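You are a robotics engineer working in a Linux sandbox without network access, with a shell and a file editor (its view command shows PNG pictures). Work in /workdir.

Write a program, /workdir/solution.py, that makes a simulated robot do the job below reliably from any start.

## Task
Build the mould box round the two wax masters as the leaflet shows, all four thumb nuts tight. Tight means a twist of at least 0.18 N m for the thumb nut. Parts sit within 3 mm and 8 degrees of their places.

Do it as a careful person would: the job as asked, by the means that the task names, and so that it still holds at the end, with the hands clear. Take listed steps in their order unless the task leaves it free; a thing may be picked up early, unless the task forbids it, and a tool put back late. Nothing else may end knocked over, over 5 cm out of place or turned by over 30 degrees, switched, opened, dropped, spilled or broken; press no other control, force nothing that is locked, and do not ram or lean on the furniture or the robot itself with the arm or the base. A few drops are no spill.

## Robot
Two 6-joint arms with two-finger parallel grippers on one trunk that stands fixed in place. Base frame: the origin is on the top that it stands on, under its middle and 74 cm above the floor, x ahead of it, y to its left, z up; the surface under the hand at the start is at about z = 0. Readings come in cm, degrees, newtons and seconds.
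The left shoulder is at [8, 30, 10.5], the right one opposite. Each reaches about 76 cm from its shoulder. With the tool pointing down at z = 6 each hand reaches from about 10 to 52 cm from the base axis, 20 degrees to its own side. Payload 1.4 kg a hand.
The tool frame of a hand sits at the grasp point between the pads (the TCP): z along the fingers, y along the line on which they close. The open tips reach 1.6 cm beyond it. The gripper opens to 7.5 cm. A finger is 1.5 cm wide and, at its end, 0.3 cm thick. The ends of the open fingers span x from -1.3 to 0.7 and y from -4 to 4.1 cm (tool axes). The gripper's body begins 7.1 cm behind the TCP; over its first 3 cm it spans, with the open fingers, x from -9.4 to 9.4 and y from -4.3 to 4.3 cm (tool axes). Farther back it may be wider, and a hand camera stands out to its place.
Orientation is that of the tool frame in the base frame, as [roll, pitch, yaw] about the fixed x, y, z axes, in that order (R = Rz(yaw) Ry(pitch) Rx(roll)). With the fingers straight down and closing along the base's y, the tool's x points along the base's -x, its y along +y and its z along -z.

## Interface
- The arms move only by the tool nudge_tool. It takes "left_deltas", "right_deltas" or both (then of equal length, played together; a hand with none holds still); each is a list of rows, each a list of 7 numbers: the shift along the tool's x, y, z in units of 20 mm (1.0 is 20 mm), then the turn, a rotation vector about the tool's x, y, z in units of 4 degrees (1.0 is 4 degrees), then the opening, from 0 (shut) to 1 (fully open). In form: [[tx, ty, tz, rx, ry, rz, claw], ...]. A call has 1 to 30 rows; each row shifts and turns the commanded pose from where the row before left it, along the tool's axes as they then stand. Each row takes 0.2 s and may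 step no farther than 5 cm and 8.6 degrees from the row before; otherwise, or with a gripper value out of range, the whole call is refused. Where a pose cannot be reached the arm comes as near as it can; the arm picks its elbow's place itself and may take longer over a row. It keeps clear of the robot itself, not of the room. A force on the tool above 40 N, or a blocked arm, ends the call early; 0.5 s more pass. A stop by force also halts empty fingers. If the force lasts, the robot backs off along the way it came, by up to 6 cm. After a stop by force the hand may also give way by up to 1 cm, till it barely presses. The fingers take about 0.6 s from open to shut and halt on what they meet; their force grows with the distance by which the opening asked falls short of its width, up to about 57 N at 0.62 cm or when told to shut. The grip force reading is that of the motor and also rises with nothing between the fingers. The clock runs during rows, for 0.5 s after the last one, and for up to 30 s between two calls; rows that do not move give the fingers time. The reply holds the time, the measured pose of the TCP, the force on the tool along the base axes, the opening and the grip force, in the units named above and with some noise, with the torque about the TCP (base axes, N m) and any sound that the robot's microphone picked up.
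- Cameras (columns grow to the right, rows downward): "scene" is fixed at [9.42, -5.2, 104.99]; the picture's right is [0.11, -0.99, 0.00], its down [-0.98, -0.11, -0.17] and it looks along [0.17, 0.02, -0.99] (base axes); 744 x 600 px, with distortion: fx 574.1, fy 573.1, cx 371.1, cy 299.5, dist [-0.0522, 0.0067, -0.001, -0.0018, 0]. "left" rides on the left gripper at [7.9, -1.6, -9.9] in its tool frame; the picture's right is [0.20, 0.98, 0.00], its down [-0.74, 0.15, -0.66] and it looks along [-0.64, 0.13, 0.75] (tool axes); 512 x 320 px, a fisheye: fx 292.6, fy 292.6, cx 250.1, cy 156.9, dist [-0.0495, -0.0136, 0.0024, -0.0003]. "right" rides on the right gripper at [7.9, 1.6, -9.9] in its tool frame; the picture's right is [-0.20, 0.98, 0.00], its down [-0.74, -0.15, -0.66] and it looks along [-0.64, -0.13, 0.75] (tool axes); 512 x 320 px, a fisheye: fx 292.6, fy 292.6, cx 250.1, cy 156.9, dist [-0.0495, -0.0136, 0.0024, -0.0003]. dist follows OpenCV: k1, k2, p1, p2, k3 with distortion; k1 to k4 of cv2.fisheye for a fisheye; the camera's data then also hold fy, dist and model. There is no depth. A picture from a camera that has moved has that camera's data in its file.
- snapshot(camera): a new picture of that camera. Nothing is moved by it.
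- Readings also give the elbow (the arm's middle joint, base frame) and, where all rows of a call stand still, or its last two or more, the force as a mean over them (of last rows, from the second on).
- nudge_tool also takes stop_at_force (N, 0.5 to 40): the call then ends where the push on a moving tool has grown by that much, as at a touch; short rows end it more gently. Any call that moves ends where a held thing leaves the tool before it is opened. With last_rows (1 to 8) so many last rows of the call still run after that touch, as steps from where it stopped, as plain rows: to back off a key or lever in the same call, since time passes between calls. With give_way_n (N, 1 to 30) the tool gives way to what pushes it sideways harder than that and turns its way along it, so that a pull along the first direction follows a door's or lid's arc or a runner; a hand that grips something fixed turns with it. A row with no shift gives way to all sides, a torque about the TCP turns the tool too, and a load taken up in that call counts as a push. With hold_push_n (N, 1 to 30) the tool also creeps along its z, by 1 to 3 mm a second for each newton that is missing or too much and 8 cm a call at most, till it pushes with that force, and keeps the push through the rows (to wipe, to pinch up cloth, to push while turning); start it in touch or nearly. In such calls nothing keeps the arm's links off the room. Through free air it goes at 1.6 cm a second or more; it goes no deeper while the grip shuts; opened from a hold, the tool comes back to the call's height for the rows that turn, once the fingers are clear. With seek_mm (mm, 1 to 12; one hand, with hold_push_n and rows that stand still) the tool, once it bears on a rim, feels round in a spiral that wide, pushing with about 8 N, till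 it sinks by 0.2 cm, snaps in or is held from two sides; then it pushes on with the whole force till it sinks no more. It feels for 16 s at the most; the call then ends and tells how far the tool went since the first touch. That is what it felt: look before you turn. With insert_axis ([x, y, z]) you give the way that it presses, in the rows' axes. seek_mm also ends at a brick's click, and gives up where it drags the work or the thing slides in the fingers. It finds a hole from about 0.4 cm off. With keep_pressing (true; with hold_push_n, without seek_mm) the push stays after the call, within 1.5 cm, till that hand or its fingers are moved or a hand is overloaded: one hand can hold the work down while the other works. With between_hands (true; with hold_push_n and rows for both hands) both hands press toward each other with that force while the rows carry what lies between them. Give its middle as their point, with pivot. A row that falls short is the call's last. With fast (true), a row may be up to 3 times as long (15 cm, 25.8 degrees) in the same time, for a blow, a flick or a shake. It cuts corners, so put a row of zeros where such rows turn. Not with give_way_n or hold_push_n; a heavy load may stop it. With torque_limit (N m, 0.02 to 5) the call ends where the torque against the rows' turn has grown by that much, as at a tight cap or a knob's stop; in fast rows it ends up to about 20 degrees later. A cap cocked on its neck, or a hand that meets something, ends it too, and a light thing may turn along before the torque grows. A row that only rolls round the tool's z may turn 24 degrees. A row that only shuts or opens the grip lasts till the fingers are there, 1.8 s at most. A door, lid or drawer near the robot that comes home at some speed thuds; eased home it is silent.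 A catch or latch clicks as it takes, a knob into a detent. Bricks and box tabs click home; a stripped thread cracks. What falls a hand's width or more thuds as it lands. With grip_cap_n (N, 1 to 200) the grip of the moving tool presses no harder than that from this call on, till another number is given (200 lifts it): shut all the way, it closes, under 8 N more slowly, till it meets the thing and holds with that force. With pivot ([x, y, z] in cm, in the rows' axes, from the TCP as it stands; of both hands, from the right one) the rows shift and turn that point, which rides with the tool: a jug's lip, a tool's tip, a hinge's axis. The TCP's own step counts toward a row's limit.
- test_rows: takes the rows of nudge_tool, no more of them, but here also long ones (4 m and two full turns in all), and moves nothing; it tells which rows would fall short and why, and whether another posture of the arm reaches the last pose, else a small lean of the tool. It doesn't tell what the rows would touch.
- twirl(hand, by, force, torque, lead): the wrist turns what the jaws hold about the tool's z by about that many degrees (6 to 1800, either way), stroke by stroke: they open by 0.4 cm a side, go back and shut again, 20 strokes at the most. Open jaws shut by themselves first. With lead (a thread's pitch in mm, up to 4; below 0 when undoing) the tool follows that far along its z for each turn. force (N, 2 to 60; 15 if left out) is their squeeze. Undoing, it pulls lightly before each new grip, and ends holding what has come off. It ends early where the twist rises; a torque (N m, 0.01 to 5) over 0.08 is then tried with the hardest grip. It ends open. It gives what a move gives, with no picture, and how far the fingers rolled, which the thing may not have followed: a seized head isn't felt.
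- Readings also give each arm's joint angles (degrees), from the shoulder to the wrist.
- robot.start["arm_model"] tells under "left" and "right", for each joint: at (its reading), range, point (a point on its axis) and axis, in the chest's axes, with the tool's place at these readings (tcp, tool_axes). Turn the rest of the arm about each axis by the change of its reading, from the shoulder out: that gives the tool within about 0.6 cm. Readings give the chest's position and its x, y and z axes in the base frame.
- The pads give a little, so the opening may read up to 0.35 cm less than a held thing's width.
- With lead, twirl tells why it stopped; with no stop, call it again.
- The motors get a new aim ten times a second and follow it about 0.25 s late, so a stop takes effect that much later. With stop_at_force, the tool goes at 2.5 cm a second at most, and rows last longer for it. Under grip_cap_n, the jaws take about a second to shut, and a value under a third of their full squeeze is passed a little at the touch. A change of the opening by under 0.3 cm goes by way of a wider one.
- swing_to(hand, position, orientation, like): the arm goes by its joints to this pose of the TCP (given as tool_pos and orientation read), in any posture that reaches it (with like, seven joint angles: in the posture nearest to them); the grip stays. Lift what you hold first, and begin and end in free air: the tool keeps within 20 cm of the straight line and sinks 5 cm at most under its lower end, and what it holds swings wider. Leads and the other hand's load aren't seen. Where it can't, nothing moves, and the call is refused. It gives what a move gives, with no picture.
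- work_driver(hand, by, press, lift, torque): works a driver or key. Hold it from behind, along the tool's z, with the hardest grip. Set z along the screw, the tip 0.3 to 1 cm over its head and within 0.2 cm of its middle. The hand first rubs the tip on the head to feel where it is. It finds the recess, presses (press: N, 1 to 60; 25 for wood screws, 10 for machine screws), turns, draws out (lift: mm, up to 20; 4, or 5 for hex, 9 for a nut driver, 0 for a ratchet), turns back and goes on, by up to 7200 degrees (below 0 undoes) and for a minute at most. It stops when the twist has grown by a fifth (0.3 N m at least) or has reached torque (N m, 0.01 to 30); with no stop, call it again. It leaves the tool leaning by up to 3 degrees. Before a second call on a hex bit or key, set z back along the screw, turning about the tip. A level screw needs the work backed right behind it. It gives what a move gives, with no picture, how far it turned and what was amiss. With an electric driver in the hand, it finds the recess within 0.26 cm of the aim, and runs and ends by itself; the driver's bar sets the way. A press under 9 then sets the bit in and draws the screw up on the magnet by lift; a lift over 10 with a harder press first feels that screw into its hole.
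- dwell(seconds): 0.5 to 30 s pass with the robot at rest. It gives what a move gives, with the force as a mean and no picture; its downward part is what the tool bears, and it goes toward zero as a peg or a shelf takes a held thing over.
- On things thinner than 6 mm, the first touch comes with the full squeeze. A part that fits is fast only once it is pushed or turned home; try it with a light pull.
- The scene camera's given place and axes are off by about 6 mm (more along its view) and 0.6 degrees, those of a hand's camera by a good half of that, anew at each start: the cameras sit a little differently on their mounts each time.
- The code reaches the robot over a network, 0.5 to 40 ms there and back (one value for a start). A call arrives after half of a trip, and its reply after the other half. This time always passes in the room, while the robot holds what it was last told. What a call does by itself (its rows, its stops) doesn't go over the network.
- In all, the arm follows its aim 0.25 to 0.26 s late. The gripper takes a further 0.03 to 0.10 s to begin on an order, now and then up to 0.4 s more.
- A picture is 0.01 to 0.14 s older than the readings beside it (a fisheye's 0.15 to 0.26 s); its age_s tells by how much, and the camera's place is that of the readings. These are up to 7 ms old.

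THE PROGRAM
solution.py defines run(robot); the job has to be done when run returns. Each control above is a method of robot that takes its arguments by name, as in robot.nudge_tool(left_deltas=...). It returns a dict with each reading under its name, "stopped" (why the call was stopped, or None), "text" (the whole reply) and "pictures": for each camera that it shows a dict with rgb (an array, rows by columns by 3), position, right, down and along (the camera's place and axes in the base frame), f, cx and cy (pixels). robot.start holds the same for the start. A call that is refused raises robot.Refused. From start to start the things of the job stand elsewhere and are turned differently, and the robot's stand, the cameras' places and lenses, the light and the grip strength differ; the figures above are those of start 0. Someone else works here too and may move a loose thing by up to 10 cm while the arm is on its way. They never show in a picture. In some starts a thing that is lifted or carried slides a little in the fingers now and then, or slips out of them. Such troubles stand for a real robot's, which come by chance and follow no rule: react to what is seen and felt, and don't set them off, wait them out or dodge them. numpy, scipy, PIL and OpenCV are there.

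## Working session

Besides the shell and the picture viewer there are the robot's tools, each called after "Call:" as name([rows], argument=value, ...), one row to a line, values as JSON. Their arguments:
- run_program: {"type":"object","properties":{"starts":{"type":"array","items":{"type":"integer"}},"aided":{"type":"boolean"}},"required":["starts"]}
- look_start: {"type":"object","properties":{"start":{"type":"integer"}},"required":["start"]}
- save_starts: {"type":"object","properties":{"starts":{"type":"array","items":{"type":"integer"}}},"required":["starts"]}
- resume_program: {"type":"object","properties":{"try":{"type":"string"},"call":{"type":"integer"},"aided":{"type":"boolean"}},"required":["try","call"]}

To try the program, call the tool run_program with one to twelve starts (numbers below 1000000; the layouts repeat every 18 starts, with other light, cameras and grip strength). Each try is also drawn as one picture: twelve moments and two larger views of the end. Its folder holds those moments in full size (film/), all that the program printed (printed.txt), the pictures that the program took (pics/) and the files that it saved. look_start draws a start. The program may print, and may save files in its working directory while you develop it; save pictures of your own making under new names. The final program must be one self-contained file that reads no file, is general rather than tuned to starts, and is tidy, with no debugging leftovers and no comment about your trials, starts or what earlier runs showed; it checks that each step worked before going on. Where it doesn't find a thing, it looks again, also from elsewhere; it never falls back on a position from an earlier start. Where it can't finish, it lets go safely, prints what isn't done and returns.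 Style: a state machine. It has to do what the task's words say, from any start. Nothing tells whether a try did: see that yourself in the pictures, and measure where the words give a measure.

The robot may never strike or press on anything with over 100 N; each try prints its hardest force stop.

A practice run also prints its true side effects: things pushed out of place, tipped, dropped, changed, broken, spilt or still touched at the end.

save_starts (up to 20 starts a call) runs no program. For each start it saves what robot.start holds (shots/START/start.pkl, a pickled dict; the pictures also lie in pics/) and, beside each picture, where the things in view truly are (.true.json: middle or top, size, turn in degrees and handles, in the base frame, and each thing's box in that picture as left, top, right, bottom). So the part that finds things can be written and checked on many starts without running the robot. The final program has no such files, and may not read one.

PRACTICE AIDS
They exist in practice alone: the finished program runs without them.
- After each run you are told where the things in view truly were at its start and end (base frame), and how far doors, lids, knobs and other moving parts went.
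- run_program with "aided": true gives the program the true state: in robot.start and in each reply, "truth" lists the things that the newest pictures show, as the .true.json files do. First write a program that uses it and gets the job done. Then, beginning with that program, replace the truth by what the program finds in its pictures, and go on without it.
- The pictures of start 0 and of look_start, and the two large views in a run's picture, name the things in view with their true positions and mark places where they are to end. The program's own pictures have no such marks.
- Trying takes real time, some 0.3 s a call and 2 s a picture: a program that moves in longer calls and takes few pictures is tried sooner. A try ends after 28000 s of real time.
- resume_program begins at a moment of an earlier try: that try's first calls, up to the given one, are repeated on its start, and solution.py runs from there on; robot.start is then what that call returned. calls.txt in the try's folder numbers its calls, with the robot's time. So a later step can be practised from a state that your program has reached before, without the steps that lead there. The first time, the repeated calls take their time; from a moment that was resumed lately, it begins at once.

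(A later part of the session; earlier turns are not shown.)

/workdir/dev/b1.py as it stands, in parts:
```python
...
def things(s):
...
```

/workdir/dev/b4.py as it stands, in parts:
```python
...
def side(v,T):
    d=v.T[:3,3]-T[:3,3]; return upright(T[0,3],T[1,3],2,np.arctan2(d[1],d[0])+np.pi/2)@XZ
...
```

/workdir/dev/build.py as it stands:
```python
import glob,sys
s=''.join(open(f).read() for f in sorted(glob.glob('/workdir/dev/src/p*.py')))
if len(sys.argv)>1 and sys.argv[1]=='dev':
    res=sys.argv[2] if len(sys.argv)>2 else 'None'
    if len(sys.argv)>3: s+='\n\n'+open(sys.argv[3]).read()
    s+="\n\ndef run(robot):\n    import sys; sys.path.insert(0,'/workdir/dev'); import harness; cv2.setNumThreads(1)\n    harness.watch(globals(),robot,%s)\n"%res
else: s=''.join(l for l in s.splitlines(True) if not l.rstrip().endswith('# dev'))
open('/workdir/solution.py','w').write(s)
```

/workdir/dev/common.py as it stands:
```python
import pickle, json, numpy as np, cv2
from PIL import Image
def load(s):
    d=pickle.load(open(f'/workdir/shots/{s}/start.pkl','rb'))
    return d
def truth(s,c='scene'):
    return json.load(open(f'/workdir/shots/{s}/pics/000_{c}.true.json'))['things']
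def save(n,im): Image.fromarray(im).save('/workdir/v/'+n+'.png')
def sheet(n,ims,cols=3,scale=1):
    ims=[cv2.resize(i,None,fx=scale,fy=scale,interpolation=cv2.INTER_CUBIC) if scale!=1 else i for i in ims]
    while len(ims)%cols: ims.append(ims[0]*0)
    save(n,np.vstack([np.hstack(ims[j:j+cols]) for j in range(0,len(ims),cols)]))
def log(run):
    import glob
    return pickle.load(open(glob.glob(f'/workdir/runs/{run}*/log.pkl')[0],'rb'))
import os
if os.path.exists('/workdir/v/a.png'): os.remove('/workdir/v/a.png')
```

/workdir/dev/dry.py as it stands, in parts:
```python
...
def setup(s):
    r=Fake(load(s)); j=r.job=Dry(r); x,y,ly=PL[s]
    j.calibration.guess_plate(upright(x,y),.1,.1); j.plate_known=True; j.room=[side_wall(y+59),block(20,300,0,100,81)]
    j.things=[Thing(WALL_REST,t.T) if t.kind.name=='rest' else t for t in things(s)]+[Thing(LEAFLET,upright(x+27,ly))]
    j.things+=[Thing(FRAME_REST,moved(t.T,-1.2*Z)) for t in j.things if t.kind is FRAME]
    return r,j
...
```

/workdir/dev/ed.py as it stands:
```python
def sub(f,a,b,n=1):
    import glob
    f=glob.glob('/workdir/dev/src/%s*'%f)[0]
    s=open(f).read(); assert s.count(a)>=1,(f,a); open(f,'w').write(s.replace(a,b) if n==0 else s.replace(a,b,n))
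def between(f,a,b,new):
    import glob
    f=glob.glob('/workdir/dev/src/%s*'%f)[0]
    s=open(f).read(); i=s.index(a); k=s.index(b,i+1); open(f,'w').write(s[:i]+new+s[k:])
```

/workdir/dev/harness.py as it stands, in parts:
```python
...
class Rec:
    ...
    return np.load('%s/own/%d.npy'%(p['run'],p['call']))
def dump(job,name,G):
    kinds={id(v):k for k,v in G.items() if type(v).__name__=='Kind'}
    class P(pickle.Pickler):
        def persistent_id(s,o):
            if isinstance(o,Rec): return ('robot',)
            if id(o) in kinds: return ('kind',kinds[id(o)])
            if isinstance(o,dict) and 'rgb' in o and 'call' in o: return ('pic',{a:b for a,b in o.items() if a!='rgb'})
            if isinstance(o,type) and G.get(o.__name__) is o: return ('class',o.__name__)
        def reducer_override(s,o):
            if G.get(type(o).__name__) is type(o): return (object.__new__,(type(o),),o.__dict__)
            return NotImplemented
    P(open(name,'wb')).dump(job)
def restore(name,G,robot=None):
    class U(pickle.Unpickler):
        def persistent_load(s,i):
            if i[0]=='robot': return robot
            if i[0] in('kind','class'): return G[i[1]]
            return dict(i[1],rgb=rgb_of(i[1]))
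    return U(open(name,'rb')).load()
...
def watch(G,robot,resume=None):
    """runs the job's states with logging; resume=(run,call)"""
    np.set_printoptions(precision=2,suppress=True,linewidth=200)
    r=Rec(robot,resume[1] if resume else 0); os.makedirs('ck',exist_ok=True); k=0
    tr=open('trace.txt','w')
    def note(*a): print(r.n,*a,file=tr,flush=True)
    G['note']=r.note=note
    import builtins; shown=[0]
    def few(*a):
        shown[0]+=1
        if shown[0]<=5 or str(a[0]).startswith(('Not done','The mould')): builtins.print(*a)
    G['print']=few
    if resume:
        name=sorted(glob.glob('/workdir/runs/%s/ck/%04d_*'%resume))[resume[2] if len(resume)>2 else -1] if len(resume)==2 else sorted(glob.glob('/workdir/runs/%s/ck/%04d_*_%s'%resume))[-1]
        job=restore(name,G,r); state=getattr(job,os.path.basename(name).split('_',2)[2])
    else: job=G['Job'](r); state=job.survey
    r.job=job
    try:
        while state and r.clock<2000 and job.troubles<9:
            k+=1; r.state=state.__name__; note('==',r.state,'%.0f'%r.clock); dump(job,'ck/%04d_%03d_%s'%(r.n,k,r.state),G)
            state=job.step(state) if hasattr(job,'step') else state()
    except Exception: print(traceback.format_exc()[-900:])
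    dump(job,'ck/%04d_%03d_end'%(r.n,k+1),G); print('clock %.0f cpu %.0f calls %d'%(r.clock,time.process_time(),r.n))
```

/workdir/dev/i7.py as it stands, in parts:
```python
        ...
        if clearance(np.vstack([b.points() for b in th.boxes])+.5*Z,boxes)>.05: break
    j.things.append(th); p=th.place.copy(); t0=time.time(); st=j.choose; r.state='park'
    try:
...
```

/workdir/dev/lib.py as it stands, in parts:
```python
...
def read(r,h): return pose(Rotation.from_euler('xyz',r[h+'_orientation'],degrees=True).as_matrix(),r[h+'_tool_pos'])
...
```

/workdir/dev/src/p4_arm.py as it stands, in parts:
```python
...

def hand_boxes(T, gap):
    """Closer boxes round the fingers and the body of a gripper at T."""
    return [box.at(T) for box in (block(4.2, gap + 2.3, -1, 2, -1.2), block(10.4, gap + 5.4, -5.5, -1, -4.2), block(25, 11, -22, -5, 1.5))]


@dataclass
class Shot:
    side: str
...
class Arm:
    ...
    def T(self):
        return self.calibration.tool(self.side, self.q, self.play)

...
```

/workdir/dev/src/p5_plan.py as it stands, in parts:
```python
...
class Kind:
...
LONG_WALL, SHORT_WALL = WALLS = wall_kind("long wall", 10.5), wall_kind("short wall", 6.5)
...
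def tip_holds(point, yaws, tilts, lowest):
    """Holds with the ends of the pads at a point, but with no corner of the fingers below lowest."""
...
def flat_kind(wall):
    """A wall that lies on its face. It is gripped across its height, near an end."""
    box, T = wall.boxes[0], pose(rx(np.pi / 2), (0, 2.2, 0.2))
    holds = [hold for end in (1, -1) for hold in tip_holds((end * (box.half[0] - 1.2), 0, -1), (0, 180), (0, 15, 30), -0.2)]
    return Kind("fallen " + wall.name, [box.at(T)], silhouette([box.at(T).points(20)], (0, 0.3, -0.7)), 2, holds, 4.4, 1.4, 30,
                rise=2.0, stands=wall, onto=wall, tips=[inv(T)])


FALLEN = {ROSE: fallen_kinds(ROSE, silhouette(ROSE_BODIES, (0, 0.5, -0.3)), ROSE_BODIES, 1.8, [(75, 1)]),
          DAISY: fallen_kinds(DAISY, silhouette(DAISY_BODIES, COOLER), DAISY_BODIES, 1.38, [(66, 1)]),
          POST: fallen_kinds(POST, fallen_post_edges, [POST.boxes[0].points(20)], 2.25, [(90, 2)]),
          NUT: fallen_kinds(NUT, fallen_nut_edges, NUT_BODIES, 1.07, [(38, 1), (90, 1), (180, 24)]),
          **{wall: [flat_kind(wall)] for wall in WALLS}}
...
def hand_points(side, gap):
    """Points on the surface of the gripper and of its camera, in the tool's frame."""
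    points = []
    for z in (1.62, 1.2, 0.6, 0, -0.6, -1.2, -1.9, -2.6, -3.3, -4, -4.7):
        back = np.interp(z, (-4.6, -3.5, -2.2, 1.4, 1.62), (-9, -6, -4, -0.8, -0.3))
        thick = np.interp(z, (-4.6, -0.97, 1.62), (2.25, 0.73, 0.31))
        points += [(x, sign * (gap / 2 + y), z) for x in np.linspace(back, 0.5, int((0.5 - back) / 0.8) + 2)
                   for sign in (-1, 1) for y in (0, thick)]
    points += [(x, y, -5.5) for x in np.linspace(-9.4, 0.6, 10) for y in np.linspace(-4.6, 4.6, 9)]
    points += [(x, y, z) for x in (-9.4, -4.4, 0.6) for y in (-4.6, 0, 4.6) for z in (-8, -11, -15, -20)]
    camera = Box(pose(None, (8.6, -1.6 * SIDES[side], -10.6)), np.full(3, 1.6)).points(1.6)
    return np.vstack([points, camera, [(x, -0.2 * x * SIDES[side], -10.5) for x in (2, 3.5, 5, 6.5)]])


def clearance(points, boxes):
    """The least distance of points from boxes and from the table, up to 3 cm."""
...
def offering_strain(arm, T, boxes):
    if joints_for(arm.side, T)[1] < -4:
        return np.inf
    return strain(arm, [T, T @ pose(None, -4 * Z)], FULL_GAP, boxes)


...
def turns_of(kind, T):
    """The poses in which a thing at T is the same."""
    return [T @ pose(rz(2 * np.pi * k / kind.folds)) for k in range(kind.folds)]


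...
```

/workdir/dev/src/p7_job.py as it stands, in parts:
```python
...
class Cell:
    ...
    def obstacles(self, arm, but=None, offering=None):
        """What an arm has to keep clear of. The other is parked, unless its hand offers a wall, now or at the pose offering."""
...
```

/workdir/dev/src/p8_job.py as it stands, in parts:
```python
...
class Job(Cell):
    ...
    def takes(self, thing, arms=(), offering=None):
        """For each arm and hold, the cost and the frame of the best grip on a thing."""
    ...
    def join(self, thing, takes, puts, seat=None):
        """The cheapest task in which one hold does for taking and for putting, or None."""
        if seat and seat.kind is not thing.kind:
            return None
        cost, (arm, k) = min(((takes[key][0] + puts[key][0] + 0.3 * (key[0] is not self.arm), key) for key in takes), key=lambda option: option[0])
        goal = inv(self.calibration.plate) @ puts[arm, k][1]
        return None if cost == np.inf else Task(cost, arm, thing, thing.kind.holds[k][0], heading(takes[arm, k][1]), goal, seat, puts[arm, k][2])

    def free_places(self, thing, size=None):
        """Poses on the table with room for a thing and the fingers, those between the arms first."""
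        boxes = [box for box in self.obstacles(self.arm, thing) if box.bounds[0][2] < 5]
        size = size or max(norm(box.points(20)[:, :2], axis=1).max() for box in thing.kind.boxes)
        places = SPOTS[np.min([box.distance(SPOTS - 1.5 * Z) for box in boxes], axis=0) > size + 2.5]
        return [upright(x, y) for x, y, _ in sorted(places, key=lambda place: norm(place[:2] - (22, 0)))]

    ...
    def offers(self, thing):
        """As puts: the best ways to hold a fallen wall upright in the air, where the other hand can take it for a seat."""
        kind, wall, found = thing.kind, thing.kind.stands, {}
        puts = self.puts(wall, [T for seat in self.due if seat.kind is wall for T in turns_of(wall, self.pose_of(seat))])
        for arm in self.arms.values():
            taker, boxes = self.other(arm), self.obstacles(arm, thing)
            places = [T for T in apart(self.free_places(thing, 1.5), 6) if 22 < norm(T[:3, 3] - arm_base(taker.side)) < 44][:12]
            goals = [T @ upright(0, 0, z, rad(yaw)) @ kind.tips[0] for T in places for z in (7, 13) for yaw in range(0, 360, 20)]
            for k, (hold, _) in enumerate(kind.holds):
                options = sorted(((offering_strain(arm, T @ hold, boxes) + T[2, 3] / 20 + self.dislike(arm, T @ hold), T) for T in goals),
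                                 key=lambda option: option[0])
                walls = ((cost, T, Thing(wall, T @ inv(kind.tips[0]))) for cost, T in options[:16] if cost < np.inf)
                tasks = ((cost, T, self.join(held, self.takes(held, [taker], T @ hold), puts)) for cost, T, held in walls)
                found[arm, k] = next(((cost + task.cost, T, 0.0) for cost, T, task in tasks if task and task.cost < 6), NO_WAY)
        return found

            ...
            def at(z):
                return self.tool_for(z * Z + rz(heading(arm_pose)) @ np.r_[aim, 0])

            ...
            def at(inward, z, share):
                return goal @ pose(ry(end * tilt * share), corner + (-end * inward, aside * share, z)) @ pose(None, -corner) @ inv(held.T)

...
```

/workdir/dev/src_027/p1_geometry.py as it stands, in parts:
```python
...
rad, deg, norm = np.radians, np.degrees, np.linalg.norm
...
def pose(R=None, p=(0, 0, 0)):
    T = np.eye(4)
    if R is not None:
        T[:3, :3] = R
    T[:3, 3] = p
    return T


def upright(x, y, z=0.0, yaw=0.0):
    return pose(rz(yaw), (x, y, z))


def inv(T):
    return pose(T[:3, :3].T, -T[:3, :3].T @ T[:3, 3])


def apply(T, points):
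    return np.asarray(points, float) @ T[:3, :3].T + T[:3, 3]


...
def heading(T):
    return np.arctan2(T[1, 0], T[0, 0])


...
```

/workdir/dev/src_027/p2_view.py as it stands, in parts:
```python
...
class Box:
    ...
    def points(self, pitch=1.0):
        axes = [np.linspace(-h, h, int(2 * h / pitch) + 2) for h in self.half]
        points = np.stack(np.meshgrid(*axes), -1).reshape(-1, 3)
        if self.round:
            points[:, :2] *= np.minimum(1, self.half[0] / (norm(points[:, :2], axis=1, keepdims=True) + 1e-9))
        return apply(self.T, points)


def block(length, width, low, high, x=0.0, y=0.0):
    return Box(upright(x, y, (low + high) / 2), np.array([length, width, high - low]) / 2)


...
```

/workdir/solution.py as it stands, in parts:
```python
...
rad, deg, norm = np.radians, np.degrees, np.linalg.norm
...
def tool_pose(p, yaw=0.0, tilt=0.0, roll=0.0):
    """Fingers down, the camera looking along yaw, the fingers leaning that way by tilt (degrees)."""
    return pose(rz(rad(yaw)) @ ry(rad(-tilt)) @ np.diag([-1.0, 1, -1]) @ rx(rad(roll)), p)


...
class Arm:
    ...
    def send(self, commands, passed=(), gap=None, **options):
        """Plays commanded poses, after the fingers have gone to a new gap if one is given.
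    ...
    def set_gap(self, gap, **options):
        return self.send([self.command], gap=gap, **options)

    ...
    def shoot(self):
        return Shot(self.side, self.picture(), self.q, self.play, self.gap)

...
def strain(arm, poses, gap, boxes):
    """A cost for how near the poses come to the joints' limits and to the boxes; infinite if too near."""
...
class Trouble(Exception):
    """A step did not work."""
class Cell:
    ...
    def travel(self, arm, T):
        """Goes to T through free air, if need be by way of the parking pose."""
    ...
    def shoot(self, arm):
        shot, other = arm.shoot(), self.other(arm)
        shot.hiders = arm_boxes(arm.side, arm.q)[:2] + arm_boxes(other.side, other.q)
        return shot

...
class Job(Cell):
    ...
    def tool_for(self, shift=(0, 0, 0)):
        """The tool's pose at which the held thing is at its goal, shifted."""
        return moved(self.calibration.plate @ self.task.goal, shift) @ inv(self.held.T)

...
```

```bash
cd /workdir/dev; cat > i8.py <<'E'
from dry import *
r,j=setup(3); j.things=[]; j.plate_known=False
g,t=j.arms['right'],j.arms['left']
for wall in WALLS:
  kind=FALLEN[wall][0]; T0=upright(30,0,9)
  print(wall.name)
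  for k,(hold,_) in enumerate(kind.holds):
    G=T0@kind.tips[0]@hold; B=hand_boxes(G,4.4); o=[]
    for turn in turns_of(wall,T0):
        o.append(' '.join('%4.1f'%min(clearance(apply(P,hand_points('left',2.0)),B) for P in (turn@h,turn@h@pose(None,-3*Z))) for h,_ in wall.holds[4:11:2]))
    print(k,(inv(T0)@G)[:3,3],(inv(T0)@G)[:3,2],' | '.join(o))
kind=FALLEN[SHORT_WALL][0]; boxes=j.obstacles(g)
for z in (5,9,13,18):
  print('z',z)
  for x in (50,42,34,26,18,10):
    print(x,' '.join('%2d'%sum(offering_strain(g,upright(x,y,z,rad(yaw))@kind.tips[0]@kind.holds[0][0],boxes)<3 for yaw in range(0,360,10)) for y in range(30,-41,-7)),' | ',' '.join('%2d'%sum(offering_strain(g,upright(x,y,z,rad(yaw))@kind.tips[0]@kind.holds[3][0],boxes)<3 for yaw in range(0,360,10)) for y in range(30,-41,-7)))
E
python3 i8.py
```

```text
long wall
0 [3.85 1.2  2.2 ] [ 0. -1. -0.] -0.5  0.8  1.8  1.6 |  0.2 -0.0 -0.4 -0.5
1 [3.62 1.27 2.2 ] [ 0.26 -0.97 -0.  ] -0.5  0.4  0.9 -0.1 | -0.0 -0.3 -0.4 -0.6
2 [3.43 1.24 2.2 ] [ 0.5  -0.87 -0.  ] -0.6  0.3 -0.4 -0.8 | -0.9 -0.4 -0.5 -0.8
3 [4.25 1.2  2.2 ] [ 0. -1. -0.] -0.5 -0.2 -0.4 -0.5 | -1.2 -1.2 -1.2 -1.2
4 [4.48 1.27 2.2 ] [-0.26 -0.97 -0.  ] -0.3  0.3  1.0  1.3 | -1.4 -1.2 -1.2 -1.3
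5 [4.67 1.24 2.2 ] [-0.5  -0.87 -0.  ] -0.3  0.3  0.9  1.2 | -1.2 -1.2 -1.2 -2.9
6 [-4.25  1.2   2.2 ] [ 0. -1. -0.] -1.2 -1.2 -1.2 -1.2 | -0.5 -0.2 -0.4 -0.5
7 [-4.48  1.27  2.2 ] [ 0.26 -0.97 -0.  ] -1.4 -1.2 -1.2 -1.3 | -0.3  0.3  1.0  1.3
8 [-4.67  1.24  2.2 ] [ 0.5  -0.87 -0.  ] -1.2 -1.2 -1.2 -1.4 | -0.3  0.3  0.9  1.2
9 [-3.85  1.2   2.2 ] [ 0. -1. -0.]  0.2 -0.0 -0.4 -0.5 | -0.5  0.8  1.8  1.6
10 [-3.62  1.27  2.2 ] [-0.26 -0.97 -0.  ] -0.0 -0.3 -0.4 -0.6 | -0.5  0.4  0.9 -0.1
11 [-3.43  1.24  2.2 ] [-0.5  -0.87 -0.  ] -0.9 -0.4 -0.5 -0.8 | -0.6  0.3 -0.4 -0.8
short wall
0 [1.85 1.2  2.2 ] [ 0. -1. -0.] -1.2 -1.1 -0.7 -0.6 |  0.2 -0.0 -0.4 -0.5
1 [1.62 1.27 2.2 ] [ 0.26 -0.97 -0.  ] -1.3 -1.1 -0.9 -0.9 | -0.0 -0.3 -0.4 -0.6
2 [1.43 1.24 2.2 ] [ 0.5  -0.87 -0.  ] -1.3 -1.1 -1.0 -1.0 | -0.9 -0.4 -0.5 -0.8
3 [2.25 1.2  2.2 ] [ 0. -1. -0.] -1.2 -1.2 -1.2 -1.2 | -1.2 -1.2 -1.2 -1.2
4 [2.48 1.27 2.2 ] [-0.26 -0.97 -0.  ] -1.5 -1.5 -1.5 -1.5 | -1.4 -1.2 -1.2 -1.3
5 [2.67 1.24 2.2 ] [-0.5  -0.87 -0.  ] -1.4 -1.4 -1.5 -1.4 | -1.2 -1.2 -1.2 -2.9
6 [-2.25  1.2   2.2 ] [ 0. -1. -0.] -1.2 -1.2 -1.2 -1.2 | -1.2 -1.2 -1.2 -1.2
7 [-2.48  1.27  2.2 ] [ 0.26 -0.97 -0.  ] -1.4 -1.2 -1.2 -1.3 | -1.5 -1.5 -1.5 -1.5
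8 [-2.67  1.24  2.2 ] [ 0.5  -0.87 -0.  ] -1.2 -1.2 -1.2 -1.4 | -1.4 -1.4 -1.5 -1.4
9 [-1.85  1.2   2.2 ] [ 0. -1. -0.]  0.2 -0.0 -0.4 -0.5 | -1.2 -1.1 -0.7 -0.6
10 [-1.62  1.27  2.2 ] [-0.26 -0.97 -0.  ] -0.0 -0.3 -0.4 -0.6 | -1.3 -1.1 -0.9 -0.9
11 [-1.43  1.24  2.2 ] [-0.5  -0.87 -0.  ] -0.9 -0.4 -0.5 -0.8 | -1.3 -1.1 -1.0 -2.9
z 5
50  7 10 12 13  8  4  3  3  2  2  2  |   6 11 12 13  9  6  3  3  3  2  2
42  9 10 13  6  3  2  1  1  1  1  1  |  10 12 13  7  3  1  0  0  0  0  0
34  7  8  6  2  2  0  0  0  0  0  0  |   7  9  6  5  0  0  0  0  0  0  0
26  5  6  0  0  0  0  0  0  0  0  0  |   5  7  3  0  0  0  0  0  0  0  0
18  2  2  0  0  0  0  0  0  0  0  0  |   5  5  2  0  0  0  0  0  0  0  0
10  0  0  0  0  0  0  0  0  0  0  0  |   0  0  2  0  0  0  0  0  0  0  0
z 9
50  4  8 11 12 12 11  8  7  5  5  5  |   7 10 13 13 12 12  8  7  7  5  6
42  4  8 11 12  9  4  3  3  2  2  2  |   4  8 12 12  9  5  2  2  0  1  1
34  2  8 10  6  4  2  1  0  0  0  0  |   0  9 10  9  5  0  0  0  0  0  0
26  0  7  6  0  0  0  0  0  0  0  0  |   0  9  9  3  0  0  0  0  0  0  0
18  0  4  2  0  0  0  0  0  0  0  0  |   0  7  5  2  0  0  0  0  0  0  0
10  0  0  2  0  0  0  0  0  0  0  0  |   0  0  2  1  0  0  0  0  0  0  0
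z 13
50  4  8 11 12 12 11 12 12 11 11 11  |   1  6 10 13 12 12 11 12 12 11 11
42  3  8 11 12 12 11  8  6  5  5  5  |   4  8 10 12 11 11 10  7  5  5  7
34  0  8 12 11 11  6  3  2  1  1  1  |   0  9 10 12 11  6  3  0  0  0  0
26  0  7  6  6  2  1  0  0  0  0  0  |   0  9  9  8  5  3  0  0  0  0  0
18  0  5  5  5  0  0  0  0  0  0  0  |   0  7  6  4  2  0  0  0  0  0  0
10  0  3  3  1  0  0  0  0  0  0  0  |   0  4  2  3  2  0  0  0  0  0  0
z 18
50  4  8 11 12 12 11 12 12 11 11 11  |   1  6 10 13 12 12 11 12 12 11 11
42  4  8 11 12 12 11 10 10 10 10 10  |   3  8 10 12 11 11 10 10 10 10 10
34  0  8 12 11 11 10  8  6  3  4  4  |   0  9 10 12 11 10  9  4  4  4  3
26  0  7  6  6  6  4  2  0  0  0  0  |   0  9  9  8  7  7  1  0  0  0  0
18  0  5  5  5  5  1  0  0  0  0  0  |   0  7  6  4  4  1  0  0  0  0  0
10  0  3  3  1  1  2  0  0  0  0  0  |   0  4  2  3  4  0  0  0  0  0  0
```

```bash
cd /workdir/dev; python3 - <<'E'
from ed import *
between('p4',"def hand_boxes","@dataclass\nclass Shot",'''def finger_section(z):
    """How far back in x a finger reaches at z of the tool's frame, and how thick it is there."""
    return np.interp(z, (-4.6, -3.5, -2.2, 1.4, 1.62), (-9, -6, -4, -0.8, -0.3)), np.interp(z, (-4.6, -0.97, 1.62), (2.25, 0.73, 0.31))


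def hand_boxes(T, gap):
    """Closer boxes round the fingers and the body of a gripper at T."""
    cuts, boxes = (1.9, 1.0, 0, -1, -2.2, -3.5, -5), [block(25, 11, -22, -5, 1.5)]
    for high, low in zip(cuts, cuts[1:]):
        back, thick = finger_section(low)
        boxes.append(block(1.1 - back, gap + 2 * thick + 0.6, low, high, 0.25 + back / 2))
    return [box.at(T) for box in boxes]


''')
sub('p5',"""        back = np.interp(z, (-4.6, -3.5, -2.2, 1.4, 1.62), (-9, -6, -4, -0.8, -0.3))
        thick = np.interp(z, (-4.6, -0.97, 1.62), (2.25, 0.73, 0.31))
""","        back, thick = finger_section(z)\n")
sub('p5',"tip_holds((end * (box.half[0] - 1.2), 0, -1), (0, 180), (0, 15, 30), -0.2)","tip_holds((end * (box.half[0] - 1), 0, -1), (0, 180), (0, 15, 30), -0.2)")
E
python3 i8.py | head -26
```

```text
long wall
0 [4.05 1.2  2.2 ] [ 0. -1. -0.]  0.2  1.8  1.8  1.6 |  0.5  0.5 -0.0 -0.2
1 [3.82 1.27 2.2 ] [ 0.26 -0.97 -0.  ] -0.1  1.3  0.9 -0.1 |  0.1 -0.0 -0.1 -0.3
2 [3.63 1.24 2.2 ] [ 0.5  -0.87 -0.  ] -0.1  0.3 -0.4 -0.9 | -0.9 -0.1 -0.3 -0.3
3 [4.45 1.2  2.2 ] [ 0. -1. -0.] -0.1  0.4  0.6  0.9 | -0.5 -0.5 -0.5 -0.5
4 [4.68 1.27 2.2 ] [-0.26 -0.97 -0.  ] -0.1  0.8  1.7  2.1 | -0.4 -0.2 -0.3 -0.5
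5 [4.87 1.24 2.2 ] [-0.5  -0.87 -0.  ]  0.3  1.5  2.4  2.8 | -0.1 -0.1 -0.9 -2.8
6 [-4.45  1.2   2.2 ] [ 0. -1. -0.] -0.5 -0.5 -0.5 -0.5 | -0.1  0.4  0.6  0.9
7 [-4.68  1.27  2.2 ] [ 0.26 -0.97 -0.  ] -0.4 -0.2 -0.3 -0.4 | -0.1  0.8  1.7  2.1
8 [-4.87  1.24  2.2 ] [ 0.5  -0.87 -0.  ] -0.1 -0.1 -0.4 -0.8 |  0.3  1.5  2.4  2.8
9 [-4.05  1.2   2.2 ] [ 0. -1. -0.]  0.5  0.5 -0.0 -0.2 |  0.2  1.8  1.8  1.6
10 [-3.82  1.27  2.2 ] [-0.26 -0.97 -0.  ]  0.1 -0.0 -0.1 -0.3 | -0.1  1.3  0.9 -0.1
11 [-3.63  1.24  2.2 ] [-0.5  -0.87 -0.  ] -0.9 -0.1 -0.3 -0.3 | -0.1  0.3 -0.4 -0.9
short wall
0 [2.05 1.2  2.2 ] [ 0. -1. -0.] -0.5 -0.4 -0.3 -0.3 |  0.5  0.5 -0.0 -0.2
1 [1.82 1.27 2.2 ] [ 0.26 -0.97 -0.  ] -0.5 -0.4 -0.3 -0.3 |  0.1 -0.0 -0.1 -0.3
2 [1.63 1.24 2.2 ] [ 0.5  -0.87 -0.  ] -0.4 -0.4 -0.5 -0.9 | -0.9 -0.1 -0.3 -0.3
3 [2.45 1.2  2.2 ] [ 0. -1. -0.] -0.5 -0.5 -0.5 -0.5 | -0.5 -0.5 -0.5 -0.5
4 [2.68 1.27 2.2 ] [-0.26 -0.97 -0.  ] -0.5 -0.5 -0.5 -0.5 | -0.4 -0.2 -0.3 -0.5
5 [2.87 1.24 2.2 ] [-0.5  -0.87 -0.  ] -0.5 -0.4 -0.5 -0.5 | -0.1 -0.1 -0.9 -2.8
6 [-2.45  1.2   2.2 ] [ 0. -1. -0.] -0.5 -0.5 -0.5 -0.5 | -0.5 -0.5 -0.5 -0.5
7 [-2.68  1.27  2.2 ] [ 0.26 -0.97 -0.  ] -0.4 -0.2 -0.3 -0.4 | -0.5 -0.5 -0.5 -0.5
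8 [-2.87  1.24  2.2 ] [ 0.5  -0.87 -0.  ] -0.1 -0.1 -0.4 -0.8 | -0.5 -0.4 -0.5 -0.5
9 [-2.05  1.2   2.2 ] [ 0. -1. -0.]  0.5  0.5 -0.0 -0.2 | -0.5 -0.4 -0.3 -0.3
10 [-1.82  1.27  2.2 ] [-0.26 -0.97 -0.  ]  0.1 -0.0 -0.1 -0.3 | -0.5 -0.4 -0.4 -0.4
11 [-1.63  1.24  2.2 ] [-0.5  -0.87 -0.  ] -0.9 -0.1 -0.3 -0.3 | -0.4 -0.4 -0.9 -2.9
```

```bash
cd /workdir/dev; python3 - <<'E'
from ed import *
between('p5',"    holds = [hold for end in (1, -1) for hold in tip_holds","    return Kind(\"fallen \" + wall.name",'''    holds = [(hold, cost) for end in (1, -1) for hold, cost in tip_holds((end * (box.half[0] - 0.9), 0, -1), (0, 180), range(-30, 31, 15), -0.2)
             if end * hold[0, 2] < 0.01]
''')
sub('p5',"It is gripped across its height, near an end.","It is gripped across its height, near an end, with the hand leaning away from the other end.")
sub('p8',"for z in (7, 13) for yaw","for z in (9, 15) for yaw")
E
python3 i8.py | head -26 | tail -13; (timeout 550 python3 i7.py 3 sl 8 > o1.txt 2>&1 &) ; timeout 550 python3 i7.py 2 ls 8 > o2.txt 2>&1; sleep 20; cat o1.txt o2.txt | grep -v "^Not" | cut -c1-330
```

```text
short wall
0 [2.63 1.26 2.2 ] [-0.5  -0.87 -0.  ] -0.5 -0.4 -0.2 -0.0 |  0.7  0.8 -0.9 -2.1
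1 [2.39 1.21 2.2 ] [-0.26 -0.97 -0.  ] -0.5 -0.3 -0.2 -0.1 |  0.7  0.8  0.1 -0.7
2 [2.15 1.2  2.2 ] [ 0. -1. -0.] -0.5 -0.4 -0.3 -0.2 |  0.6  0.6  0.1 -0.2
3 [2.55 1.2  2.2 ] [ 0. -1. -0.] -0.5 -0.5 -0.5 -0.5 | -0.5 -0.5 -0.5 -0.5
4 [2.78 1.27 2.2 ] [-0.26 -0.97 -0.  ] -0.5 -0.4 -0.4 -0.5 | -0.4 -0.2 -0.3 -0.6
5 [2.97 1.24 2.2 ] [-0.5  -0.87 -0.  ] -0.5 -0.5 -0.4 -0.5 |  0.0 -0.0 -0.9 -2.7
6 [-2.55  1.2   2.2 ] [ 0. -1. -0.] -0.5 -0.5 -0.5 -0.5 | -0.5 -0.5 -0.5 -0.5
7 [-2.78  1.27  2.2 ] [ 0.26 -0.97 -0.  ] -0.4 -0.2 -0.3 -0.4 | -0.5 -0.4 -0.4 -0.5
8 [-2.97  1.24  2.2 ] [ 0.5  -0.87 -0.  ]  0.0 -0.0 -0.3 -0.8 | -0.5 -0.5 -0.4 -0.5
9 [-2.63  1.26  2.2 ] [ 0.5  -0.87  0.  ]  0.7  0.8  0.3 -0.1 | -0.5 -0.4 -0.2 -0.0
10 [-2.39  1.21  2.2 ] [ 0.26 -0.97 -0.  ]  0.7  0.8  0.3 -0.1 | -0.5 -0.3 -0.2 -0.1
11 [-2.15  1.2   2.2 ] [ 0. -1. -0.]  0.6  0.6  0.1 -0.2 | -0.5 -0.4 -0.3 -0.2
OK  14 fallen short wall 0 [ 25. -17.] | fallen short wall:L t0 c9.3 lean 90 [ 14. -29.  17.] ; offer [ 47.   -29.    15.01] cost 4.4 tilt 19 | cpu 34
OK  10 fallen long wall 0 [ 30. -23.] | fallen long wall:R t0 c6.4 lean 90 [ 2. 19. 11.] ; offer [35.   13.    9.01] cost 2.7 tilt 19 | cpu 15
BAD 8 fallen short wall 0 [ 33. -19.] |  | cpu 54
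BAD 15 fallen long wall 0 [ 50. -11.] |  | cpu 32
carry: there is no free way
OK  2 fallen short wall 0 [ 30. -29.] | fallen short wall:R t0 c6.0 lean 0 [-12.  16.   0.] ; fallen short wall:L t30 c7.9 lean 90 [ 3. 16. 17.] ; offer [35.  1. 15.] cost 3.4 tilt 19 | cpu 68
OK  15 fallen long wall 0 [ 46. -11.] | fallen long wall:R t0 c6.9 lean 90 [ 8. 14. 11.] ; offer [41.   13.    9.01] cost 2.7 tilt 19 | cpu 16
carry: there is no free way
OK  2 fallen short wall 0 [ 29. -28.] | fallen short wall:R t0 c4.8 lean 0 [-12.  16.   0.] ; fallen short wall:L t30 c7.9 lean 90 [ 3. 16. 17.] ; offer [35.  1. 15.] cost 3.4 tilt 19 | cpu 60
OK  15 fallen long wall 0 [ 45. -12.] | fallen long wall:R t0 c7.4 lean 90 [ 3. 20. 11.] ; offer [35.04 18.99  9.03] cost 3.2 tilt 19 | cpu 14
BAD 1 fallen short wall 0 [ 24. -29.] |  | cpu 50
OK  15 fallen long wall 0 [ 45. -11.] | fallen long wall:R t0 c7.2 lean 90 [ 3. 20. 11.] ; offer [35.04 18.99  9.03] cost 3.2 tilt 19 | cpu 24
OK  6 fallen short wall 0 [ 27. -16.] | fallen short wall:L t14 c5.9 lean 0 [-18.  -4.   0.] ; fallen short wall:L t0 c7.6 lean 90 [ 14. -29.  11.] ; offer [ 47. -29.   9.] cost 3.7 tilt 10 | cpu 71
OK  1 fallen long wall 0 [ 30. -31.] | fallen long wall:R t0 c7.0 lean 90 [ 2. 26. 11.] ; offer [35.   10.    9.01] cost 3.3 tilt 38 | cpu 21
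OK  14 fallen short wall 0 [ 24. -13.] | fallen short wall:L t0 c10.1 lean 90 [ 14. -29.  17.] ; offer [ 47.   -29.    15.01] cost 4.3 tilt 19 | cpu 37
BAD 11 fallen long wall 0 [ 39. -21.] |  | cpu 21
OK  3 fallen short wall 0 [21. -3.] | fallen short wall:R t0 c8.3 lean 90 [-0. 15. 11.] ; offer [32.   19.    9.01] cost 4.1 tilt 19 | cpu 27
```

```bash
cd /workdir/dev; python3 - <<'E'
s=open('i7.py').read()
s=s.replace("    j.things.append(th);","    if len(sys.argv)>4 and str(trial) not in sys.argv[4].split(','): continue\n    if len(sys.argv)>4:\n        j.things.append(th); tk=j.takes(th); print(s,th.place,deg(heading(th.T)),'clear %.1f'%clearance(np.vstack([b.points() for b in th.boxes])+3*Z*0+.5*Z,boxes),[(a.side[0],k,round(c[0],1)) for (a,k),c in tk.items() if c[0]<99]); of=j.offers(th); print('  offers',[(a.side[0],k,round(c[0],1)) for (a,k),c in of.items() if c[0]<99],'free',len(j.free_places(th))); continue\n    j.things.append(th);")
open('i7.py','w').write(s)
E
(python3 i7.py 3 sl 8 2,3 > o1.txt 2>&1 &) ; python3 i7.py 2 ls 8 1,6 > o2.txt 2>&1; sleep 10; cat o1.txt o2.txt
```

```text
8 [ 33.42 -19.06   0.  ] -113.33833219410336 clear 0.1 []
  offers [('l', 0, np.float64(6.6)), ('l', 9, np.float64(5.4)), ('l', 10, np.float64(5.1)), ('l', 11, np.float64(5.8)), ('r', 0, np.float64(4.8)), ('r', 1, np.float64(5.5)), ('r', 2, np.float64(5.6))] free 265
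15 [ 50.   -11.18   0.  ] 156.798009301341 clear 0.3 []
  offers [('l', 0, np.float64(3.9)), ('l', 1, np.float64(4.0)), ('l', 2, np.float64(4.3)), ('l', 3, np.float64(4.9)), ('l', 4, np.float64(4.9)), ('l', 5, np.float64(4.9)), ('l', 7, np.float64(6.6)), ('l', 9, np.float64(6.9)), ('l', 10, np.float64(4.8)), ('l', 11, np.float64(5.3)), ('r', 0, np.float64(4.3)), ('r', 1, np.float64(4.3)), ('r', 2, np.float64(4.8)), ('r', 3, np.float64(7.9)), ('r', 4, np.float64(7.2)), ('r', 5, np.float64(5.0)), ('r', 6, np.float64(4.5)), ('r', 7, np.float64(4.6)), ('r', 8, np.float64(4.6)), ('r', 9, np.float64(3.6)), ('r', 10, np.float64(3.5)), ('r', 11, np.float64(3.7))] free 205
OK  14 fallen long wall 0 [ 48. -14.] | fallen long wall:R t14 c7.0 lean 90 [ 6. 17. 11.] ; offer [38.   16.    9.01] cost 2.5 tilt 19 | cpu 18
1 [ 24.17 -28.83   0.  ] 28.009979189745348 clear 0.9 []
  offers [('l', 9, np.float64(7.6)), ('l', 10, np.float64(5.9)), ('l', 11, np.float64(6.9))] free 214
11 [ 38.95 -20.76   0.  ] 18.77233807175659 clear 0.3 []
  offers [('l', 0, np.float64(4.8)), ('l', 1, np.float64(4.7)), ('l', 2, np.float64(4.5)), ('l', 3, np.float64(5.3)), ('l', 4, np.float64(4.7)), ('l', 5, np.float64(5.0)), ('l', 6, np.float64(8.0)), ('l', 7, np.float64(6.6)), ('l', 8, np.float64(5.3)), ('l', 9, np.float64(5.2)), ('l', 10, np.float64(5.2)), ('l', 11, np.float64(5.2)), ('r', 0, np.float64(4.2)), ('r', 1, np.float64(5.0)), ('r', 2, np.float64(5.0)), ('r', 6, np.float64(5.6)), ('r', 7, np.float64(3.7)), ('r', 8, np.float64(4.3)), ('r', 9, np.float64(3.5)), ('r', 10, np.float64(3.5)), ('r', 11, np.float64(3.7))] free 159
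```

```bash
cd /workdir/dev; sed -i "s/while state and r.clock<2000 and job.troubles<9:/lim=G.get('LIMITS',(2300,10))\n        while state and r.clock<lim[0] and job.troubles<lim[1]:/" harness.py; cat > x_fault.py <<'E'
LIMITS=(4000,28)
CHANCE={'rose':1,'daisy':1,'post':.6,'long wall':.7,'short wall':.7,'frame':0,'nut':.8}
_carry,_inspect=Job.carry,Job.inspect
def carry(self):
    task,arm,kind=self.task,self.arm,self.held.kind
    rng = self.rng = getattr(self, 'rng', None) or np.random.default_rng(int(self.calibration.x[-3] * 1000))
    if task.seat and not getattr(task.seat,'hit',False) and not self.giving:
        task.seat.hit=True
        if rng.random()<CHANCE[kind.name]:
            boxes=self.obstacles(arm); a,b=arm.T[:3,3],self.tool_for()[:3,3]; mid=a+rng.uniform(.1,.8)*(b-a)
            for P in sorted(self.free_places(self.held,4.5),key=lambda P:norm(P[:2,3]-mid[:2]))[:20]:
                for _ in range(20):
                    if kind in WALLS: T=tool_pose(P[:3,3]+8*Z,rng.uniform(-180,180),15,rng.choice([-20,20]))
                    else: T=tool_pose(P[:3,3]+rng.uniform(5,9)*Z,rng.uniform(-180,180),rng.choice([-45,-35,60,70]),rng.uniform(-30,30))
                    if strain(arm,[T],5,boxes)<2: break
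                else: continue
                break
            self.travel(arm,T); arm.set_gap(kind.width+1.5); self.robot.dwell(seconds=1); arm.send([arm.command]*4,gap=0); self.shoot(arm)
            note('DROP',kind.name,T[:3,3])
            raise Trouble('injected')
    return _carry(self)
def inspect(self):
    st=_inspect(self)
    if self.task.seat.filled: self.task.seat.loose=False; self.retried=True
    return st
Job.carry,Job.inspect=carry,inspect
E
python3 build.py dev None x_fault.py; python3 -c "import ast;ast.parse(open('/workdir/solution.py').read())"
```

```text
(no output)
```

Call:
run_program(starts=[4,15], aided=true)

```text
start 4: the program crashed; ended at 192 s after 87 calls; force stops 0; side effects: none; picture: runs/029_start4/film.png
truly, at the start (base frame, cm): red master rose middle [49.8, 18.3, 1.3], turned -164.0 degrees; grooved post middle [22.7, -17.7, 2.3], turned -2.0 degrees; grooved post middle [19.6, 36.8, 2.3], turned -25.0 degrees; grooved post middle [35.3, 18.5, 2.3], turned -132.0 degrees; grooved post middle [35.2, 28.4, 2.3], turned -76.0 degrees; long amber wall middle [33.8, -34.8, 3.0], turned -96.0 degrees; long amber wall middle [29.6, -34.3, 3.0], turned -96.0 degrees; short amber wall middle [25.4, -33.8, 3.0], turned -96.0 degrees; short amber wall middle [21.2, -33.4, 3.0], turned -96.0 degrees; blue top frame middle [47.6, -4.3, 1.6], turned -89.0 degrees; thumb nut middle [26.1, 7.2, 0.8], turned 125.0 degrees; thumb nut middle [31.2, 23.3, 0.8], turned -165.0 degrees; thumb nut middle [45.8, 8.2, 0.8], turned 39.0 degrees; thumb nut middle [19.7, 8.4, 0.8], turned 172.0 degrees; wall rest middle [27.5, -34.1, 0.9], turned -96.0 degrees; mould box plate middle [32.5, -5.5, 4.1], turned -90.0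 degrees
truly, at the end (base frame, cm): red master rose middle [42.7, 18.2, 1.6], turned 129.0 degrees; yellow master daisy middle [19.2, -10.8, 1.1], turned -150.0 degrees; grooved post middle [22.7, -17.7, 2.3], turned -2.0 degrees; grooved post middle [19.6, 36.8, 2.3], turned -25.0 degrees; grooved post middle [35.3, 18.5, 2.3], turned -132.0 degrees; grooved post middle [35.2, 28.4, 2.3], turned -76.0 degrees; long amber wall middle [33.8, -34.8, 3.0], turned -96.0 degrees; long amber wall middle [29.6, -34.3, 3.0], turned -96.0 degrees; short amber wall middle [25.4, -33.8, 3.0], turned -96.0 degrees; short amber wall middle [21.2, -33.4, 3.0], turned -96.0 degrees; blue top frame middle [47.6, -4.3, 1.6], turned -89.0 degrees; thumb nut middle [26.1, 7.2, 0.8], turned 125.0 degrees; thumb nut middle [31.2, 23.3, 0.8], turned -165.0 degrees; thumb nut middle [45.8, 8.2, 0.8], turned 39.0 degrees; thumb nut middle [19.7, 8.4, 0.8], turned 172.0 degrees; wall rest middle [27.5, -34.1, 0.9], turned -96.0 degrees
carry: injected
Traceback (most recent call last):
  File "/workdir/dev/harness.py", line 73, in watch
    k+=1; r.state=state.__name__; note('==',r.state,'%.0f'%r.clock); dump(job,'ck/%04d_%03d_%s'%(r.n,k,r.state),G)
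                                                                     ~~~~^^^^^^^^^^^^^^^^^^^^^^^^^^^^^^^^^^^^^^^^^
  File "/workdir/dev/harness.py", line 36, in dump
    P(open(name,'wb')).dump(job)
    ~~~~~~~~~~~~~~~~~~~~~~~^^^^^
AttributeError: Can't get local object 'seen_at.<locals>.<lambda>'

Traceback (most recent call last):
  File "solution.py", line 2414, in run
    harness.watch(globals(),robot,None)
    ~~~~~~~~~~~~~^^^^^^^^^^^^^^^^^^^^^^
  File "/workdir/dev/harness.py", line 76, in watch
    dump(job,'ck/%04d_%03d_end'%(r.n,k+1),G); print('clock %.0f cpu %.0f calls %d'%(r.clock,time.process_time(),r.n))
    ~~~~^^^^^^^^^^^^^^^^^^^^^^^^^^^^^^^^^^^^
  File "/workdir/dev/harness.py", line 36, in dump
    P(open(name,'wb')).dump(job)
    ~~~~~~~~~~~~~~~~~~~~~~~^^^^^
AttributeError: Can't get local object 'seen_at.<locals>.<lambda>'

start 15: the program crashed; ended at 353 s after 149 calls; force stops 0; side effects: none; picture: runs/029_start15/film.png
truly, at the start (base frame, cm): red master rose middle [14.8, -2.7, 1.3], turned 107.0 degrees; yellow master daisy middle [29.1, 14.7, 1.1], turned -159.0 degrees; grooved post middle [32.4, -12.8, 2.3], turned -105.0 degrees; grooved post middle [39.4, 29.0, 2.3], turned -25.0 degrees; grooved post middle [6.4, 12.2, 2.3], turned 101.0 degrees; grooved post middle [47.1, 16.4, 2.3], turned -72.0 degrees; long amber wall middle [56.2, -25.9, 3.0], turned -96.0 degrees; long amber wall middle [52.0, -25.5, 3.0], turned -96.0 degrees; short amber wall middle [47.8, -25.0, 3.0], turned -96.0 degrees; short amber wall middle [43.7, -24.6, 3.0], turned -96.0 degrees; blue top frame middle [49.0, -0.5, 1.6], turned -106.0 degrees; thumb nut middle [29.9, 20.4, 0.8], turned 41.0 degrees; thumb nut middle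 [35.5, 12.2, 0.8], turned -154.0 degrees; thumb nut middle [51.4, 38.3, 0.8], turned -131.0 degrees; thumb nut middle [36.3, 35.0, 0.8], turned -42.0 degrees; wall rest middle [49.9, -25.3, 0.9], turned -96.0 degrees
truly, at the end (base frame, cm): red master rose middle [20.0, -0.9, 1.6], turned 52.0 degrees; yellow master daisy middle [29.1, 14.7, 1.1], turned -159.0 degrees; grooved post middle [32.4, -12.8, 2.3], turned -105.0 degrees; grooved post middle [39.4, 29.0, 2.3], turned -25.0 degrees; grooved post middle [6.4, 12.2, 2.3], turned 101.0 degrees; grooved post middle [47.1, 16.4, 2.3], turned -72.0 degrees; long amber wall middle [56.2, -25.9, 3.0], turned -96.0 degrees; long amber wall middle [52.0, -25.5, 3.0], turned -96.0 degrees; short amber wall middle [47.8, -25.0, 3.0], turned -96.0 degrees; short amber wall middle [43.7, -24.6, 3.0], turned -96.0 degrees; blue top frame middle [49.0, -0.5, 1.6], turned -106.0 degrees; thumb nut middle [29.9, 20.4, 0.8], turned 41.0 degrees; thumb nut middle [35.5, 12.2, 0.8], turned -154.0 degrees; thumb nut middle [51.4, 38.3, 0.8], turned -131.0 degrees; thumb nut middle [36.3, 35.0, 0.8], turned -42.0 degrees; mould box plate middle [32.5, -0.5, 4.1], turned -90.0 degrees
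carry: injected
Traceback (most recent call last):
  File "/workdir/dev/harness.py", line 73, in watch
    k+=1; r.state=state.__name__; note('==',r.state,'%.0f'%r.clock); dump(job,'ck/%04d_%03d_%s'%(r.n,k,r.state),G)
                                                                     ~~~~^^^^^^^^^^^^^^^^^^^^^^^^^^^^^^^^^^^^^^^^^
  File "/workdir/dev/harness.py", line 36, in dump
    P(open(name,'wb')).dump(job)
    ~~~~~~~~~~~~~~~~~~~~~~~^^^^^
AttributeError: Can't get local object 'seen_at.<locals>.<lambda>'

Traceback (most recent call last):
  File "solution.py", line 2414, in run
    harness.watch(globals(),robot,None)
    ~~~~~~~~~~~~~^^^^^^^^^^^^^^^^^^^^^^
  File "/workdir/dev/harness.py", line 76, in watch
    dump(job,'ck/%04d_%03d_end'%(r.n,k+1),G); print('clock %.0f cpu %.0f calls %d'%(r.clock,time.process_time(),r.n))
    ~~~~^^^^^^^^^^^^^^^^^^^^^^^^^^^^^^^^^^^^
  File "/workdir/dev/harness.py", line 36, in dump
    P(open(name,'wb')).dump(job)
    ~~~~~~~~~~~~~~~~~~~~~~~^^^^^
AttributeError: Can't get local object 'seen_at.<locals>.<lambda>'
```

```bash
cd /workdir/dev; python3 - <<'E'
s=open('harness.py').read()
s=s.replace("def dump(job,name,G):\n","def name_kinds(G):\n    for p,ks in G.get('FALLEN',{}).items():\n        for i,k in enumerate(ks): G['_F%s%d'%(p.name,i)]=k\ndef dump(job,name,G):\n    name_kinds(G)\n").replace("def restore(name,G,robot=None):\n","def restore(name,G,robot=None):\n    name_kinds(G)\n")
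open('harness.py','w').write(s)
E
python3 build.py dev None x_fault.py
```

```text
(no output)
```

Call:
run_program(starts=[4,15], aided=true)

```text
start 4: the program ran to its end; ended at 1096 s after 499 calls; force stops 0; side effects: none; picture: runs/030_start4/film.png
truly, at the start (base frame, cm): red master rose middle [49.8, 18.3, 1.3], turned -164.0 degrees; grooved post middle [22.7, -17.7, 2.3], turned -2.0 degrees; grooved post middle [19.6, 36.8, 2.3], turned -25.0 degrees; grooved post middle [35.3, 18.5, 2.3], turned -132.0 degrees; grooved post middle [35.2, 28.4, 2.3], turned -76.0 degrees; long amber wall middle [33.8, -34.8, 3.0], turned -96.0 degrees; long amber wall middle [29.6, -34.3, 3.0], turned -96.0 degrees; short amber wall middle [25.4, -33.8, 3.0], turned -96.0 degrees; short amber wall middle [21.2, -33.4, 3.0], turned -96.0 degrees; blue top frame middle [47.6, -4.3, 1.6], turned -89.0 degrees; thumb nut middle [26.1, 7.2, 0.8], turned 125.0 degrees; thumb nut middle [31.2, 23.3, 0.8], turned -165.0 degrees; thumb nut middle [45.8, 8.2, 0.8], turned 39.0 degrees; thumb nut middle [19.7, 8.4, 0.8], turned 172.0 degrees; wall rest middle [27.5, -34.1, 0.9], turned -96.0 degrees; mould box plate middle [32.5, -5.5, 4.1], turned -90.0 degrees
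truly, at the end (base frame, cm): red master rose middle [32.5, -2.9, 2.9], turned -175.0 degrees; yellow master daisy middle [32.5, -8.1, 2.7], turned -158.0 degrees; grooved post middle [20.5, 1.4, 1.1], turned 4.0 degrees; grooved post middle [19.6, 36.8, 2.3], turned -25.0 degrees; grooved post middle [35.3, 18.5, 2.3], turned -132.0 degrees; long amber wall middle [33.8, -34.8, 3.0], turned -96.0 degrees; long amber wall middle [29.6, -34.3, 3.0], turned -96.0 degrees; short amber wall middle [25.4, -33.8, 3.0], turned -96.0 degrees; short amber wall middle [21.2, -33.4, 3.0], turned -96.0 degrees; blue top frame middle [47.6, -4.3, 1.6], turned -89.0 degrees; thumb nut middle [26.1, 7.2, 0.8], turned 125.0 degrees; thumb nut middle [45.8, 8.2, 0.8], turned 39.0 degrees; thumb nut middle [19.7, 8.4, 0.8], turned 172.0 degrees; mould box plate middle [32.5, -5.5, 4.1], turned -90.0 degrees; wall rest middle [27.5, -34.1, 0.9], turned -96.0 degrees; frame rest middle [47.6, -4.3, 0.6], turned -89.0 degrees
approach: the rose is not where it was
approach: the fallen rose is not where it was
carry: injected
carry: injected
grip: the fallen rose is not between the fingers
clock 1096 cpu 408 calls 499

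start 15: the program ran to its end; ended at 1343 s after 513 calls; force stops 0; side effects: none; picture: runs/030_start15/film.png
truly, at the start (base frame, cm): red master rose middle [14.8, -2.7, 1.3], turned 107.0 degrees; yellow master daisy middle [29.1, 14.7, 1.1], turned -159.0 degrees; grooved post middle [32.4, -12.8, 2.3], turned -105.0 degrees; grooved post middle [39.4, 29.0, 2.3], turned -25.0 degrees; grooved post middle [6.4, 12.2, 2.3], turned 101.0 degrees; grooved post middle [47.1, 16.4, 2.3], turned -72.0 degrees; long amber wall middle [56.2, -25.9, 3.0], turned -96.0 degrees; long amber wall middle [52.0, -25.5, 3.0], turned -96.0 degrees; short amber wall middle [47.8, -25.0, 3.0], turned -96.0 degrees; short amber wall middle [43.7, -24.6, 3.0], turned -96.0 degrees; blue top frame middle [49.0, -0.5, 1.6], turned -106.0 degrees; thumb nut middle [29.9, 20.4, 0.8], turned 41.0 degrees; thumb nut middle [35.5, 12.2, 0.8], turned -154.0 degrees; thumb nut middle [51.4, 38.3, 0.8], turned -131.0 degrees; thumb nut middle [36.3, 35.0, 0.8], turned -42.0 degrees; wall rest middle [49.9, -25.3, 0.9], turned -96.0 degrees
truly, at the end (base frame, cm): red master rose middle [32.5, 2.1, 2.9], turned -116.0 degrees; yellow master daisy middle [32.5, -3.1, 2.7], turned 157.0 degrees; grooved post middle [32.4, -12.8, 2.3], turned -105.0 degrees; grooved post middle [33.6, 22.8, 1.1], turned -1.0 degrees; grooved post middle [6.4, 12.2, 2.3], turned 101.0 degrees; grooved post middle [39.0, 20.1, 1.1], turned -139.0 degrees; long amber wall middle [56.2, -25.9, 3.0], turned -96.0 degrees; long amber wall middle [52.0, -25.5, 3.0], turned -96.0 degrees; short amber wall middle [47.8, -25.0, 3.0], turned -96.0 degrees; short amber wall middle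 [43.7, -24.6, 3.0], turned -96.0 degrees; blue top frame middle [49.0, -0.5, 1.6], turned -106.0 degrees; thumb nut middle [29.9, 20.4, 0.8], turned 41.0 degrees; thumb nut middle [35.5, 12.2, 0.8], turned -154.0 degrees; thumb nut middle [51.4, 38.3, 0.8], turned -131.0 degrees; thumb nut middle [36.3, 35.0, 0.8], turned -42.0 degrees; mould box plate middle [32.5, -0.5, 4.1], turned -90.0 degrees
carry: injected
carry: injected
set_down: out of reach
set_down: out of reach
carry: injected
clock 1343 cpu 1061 calls 513
```

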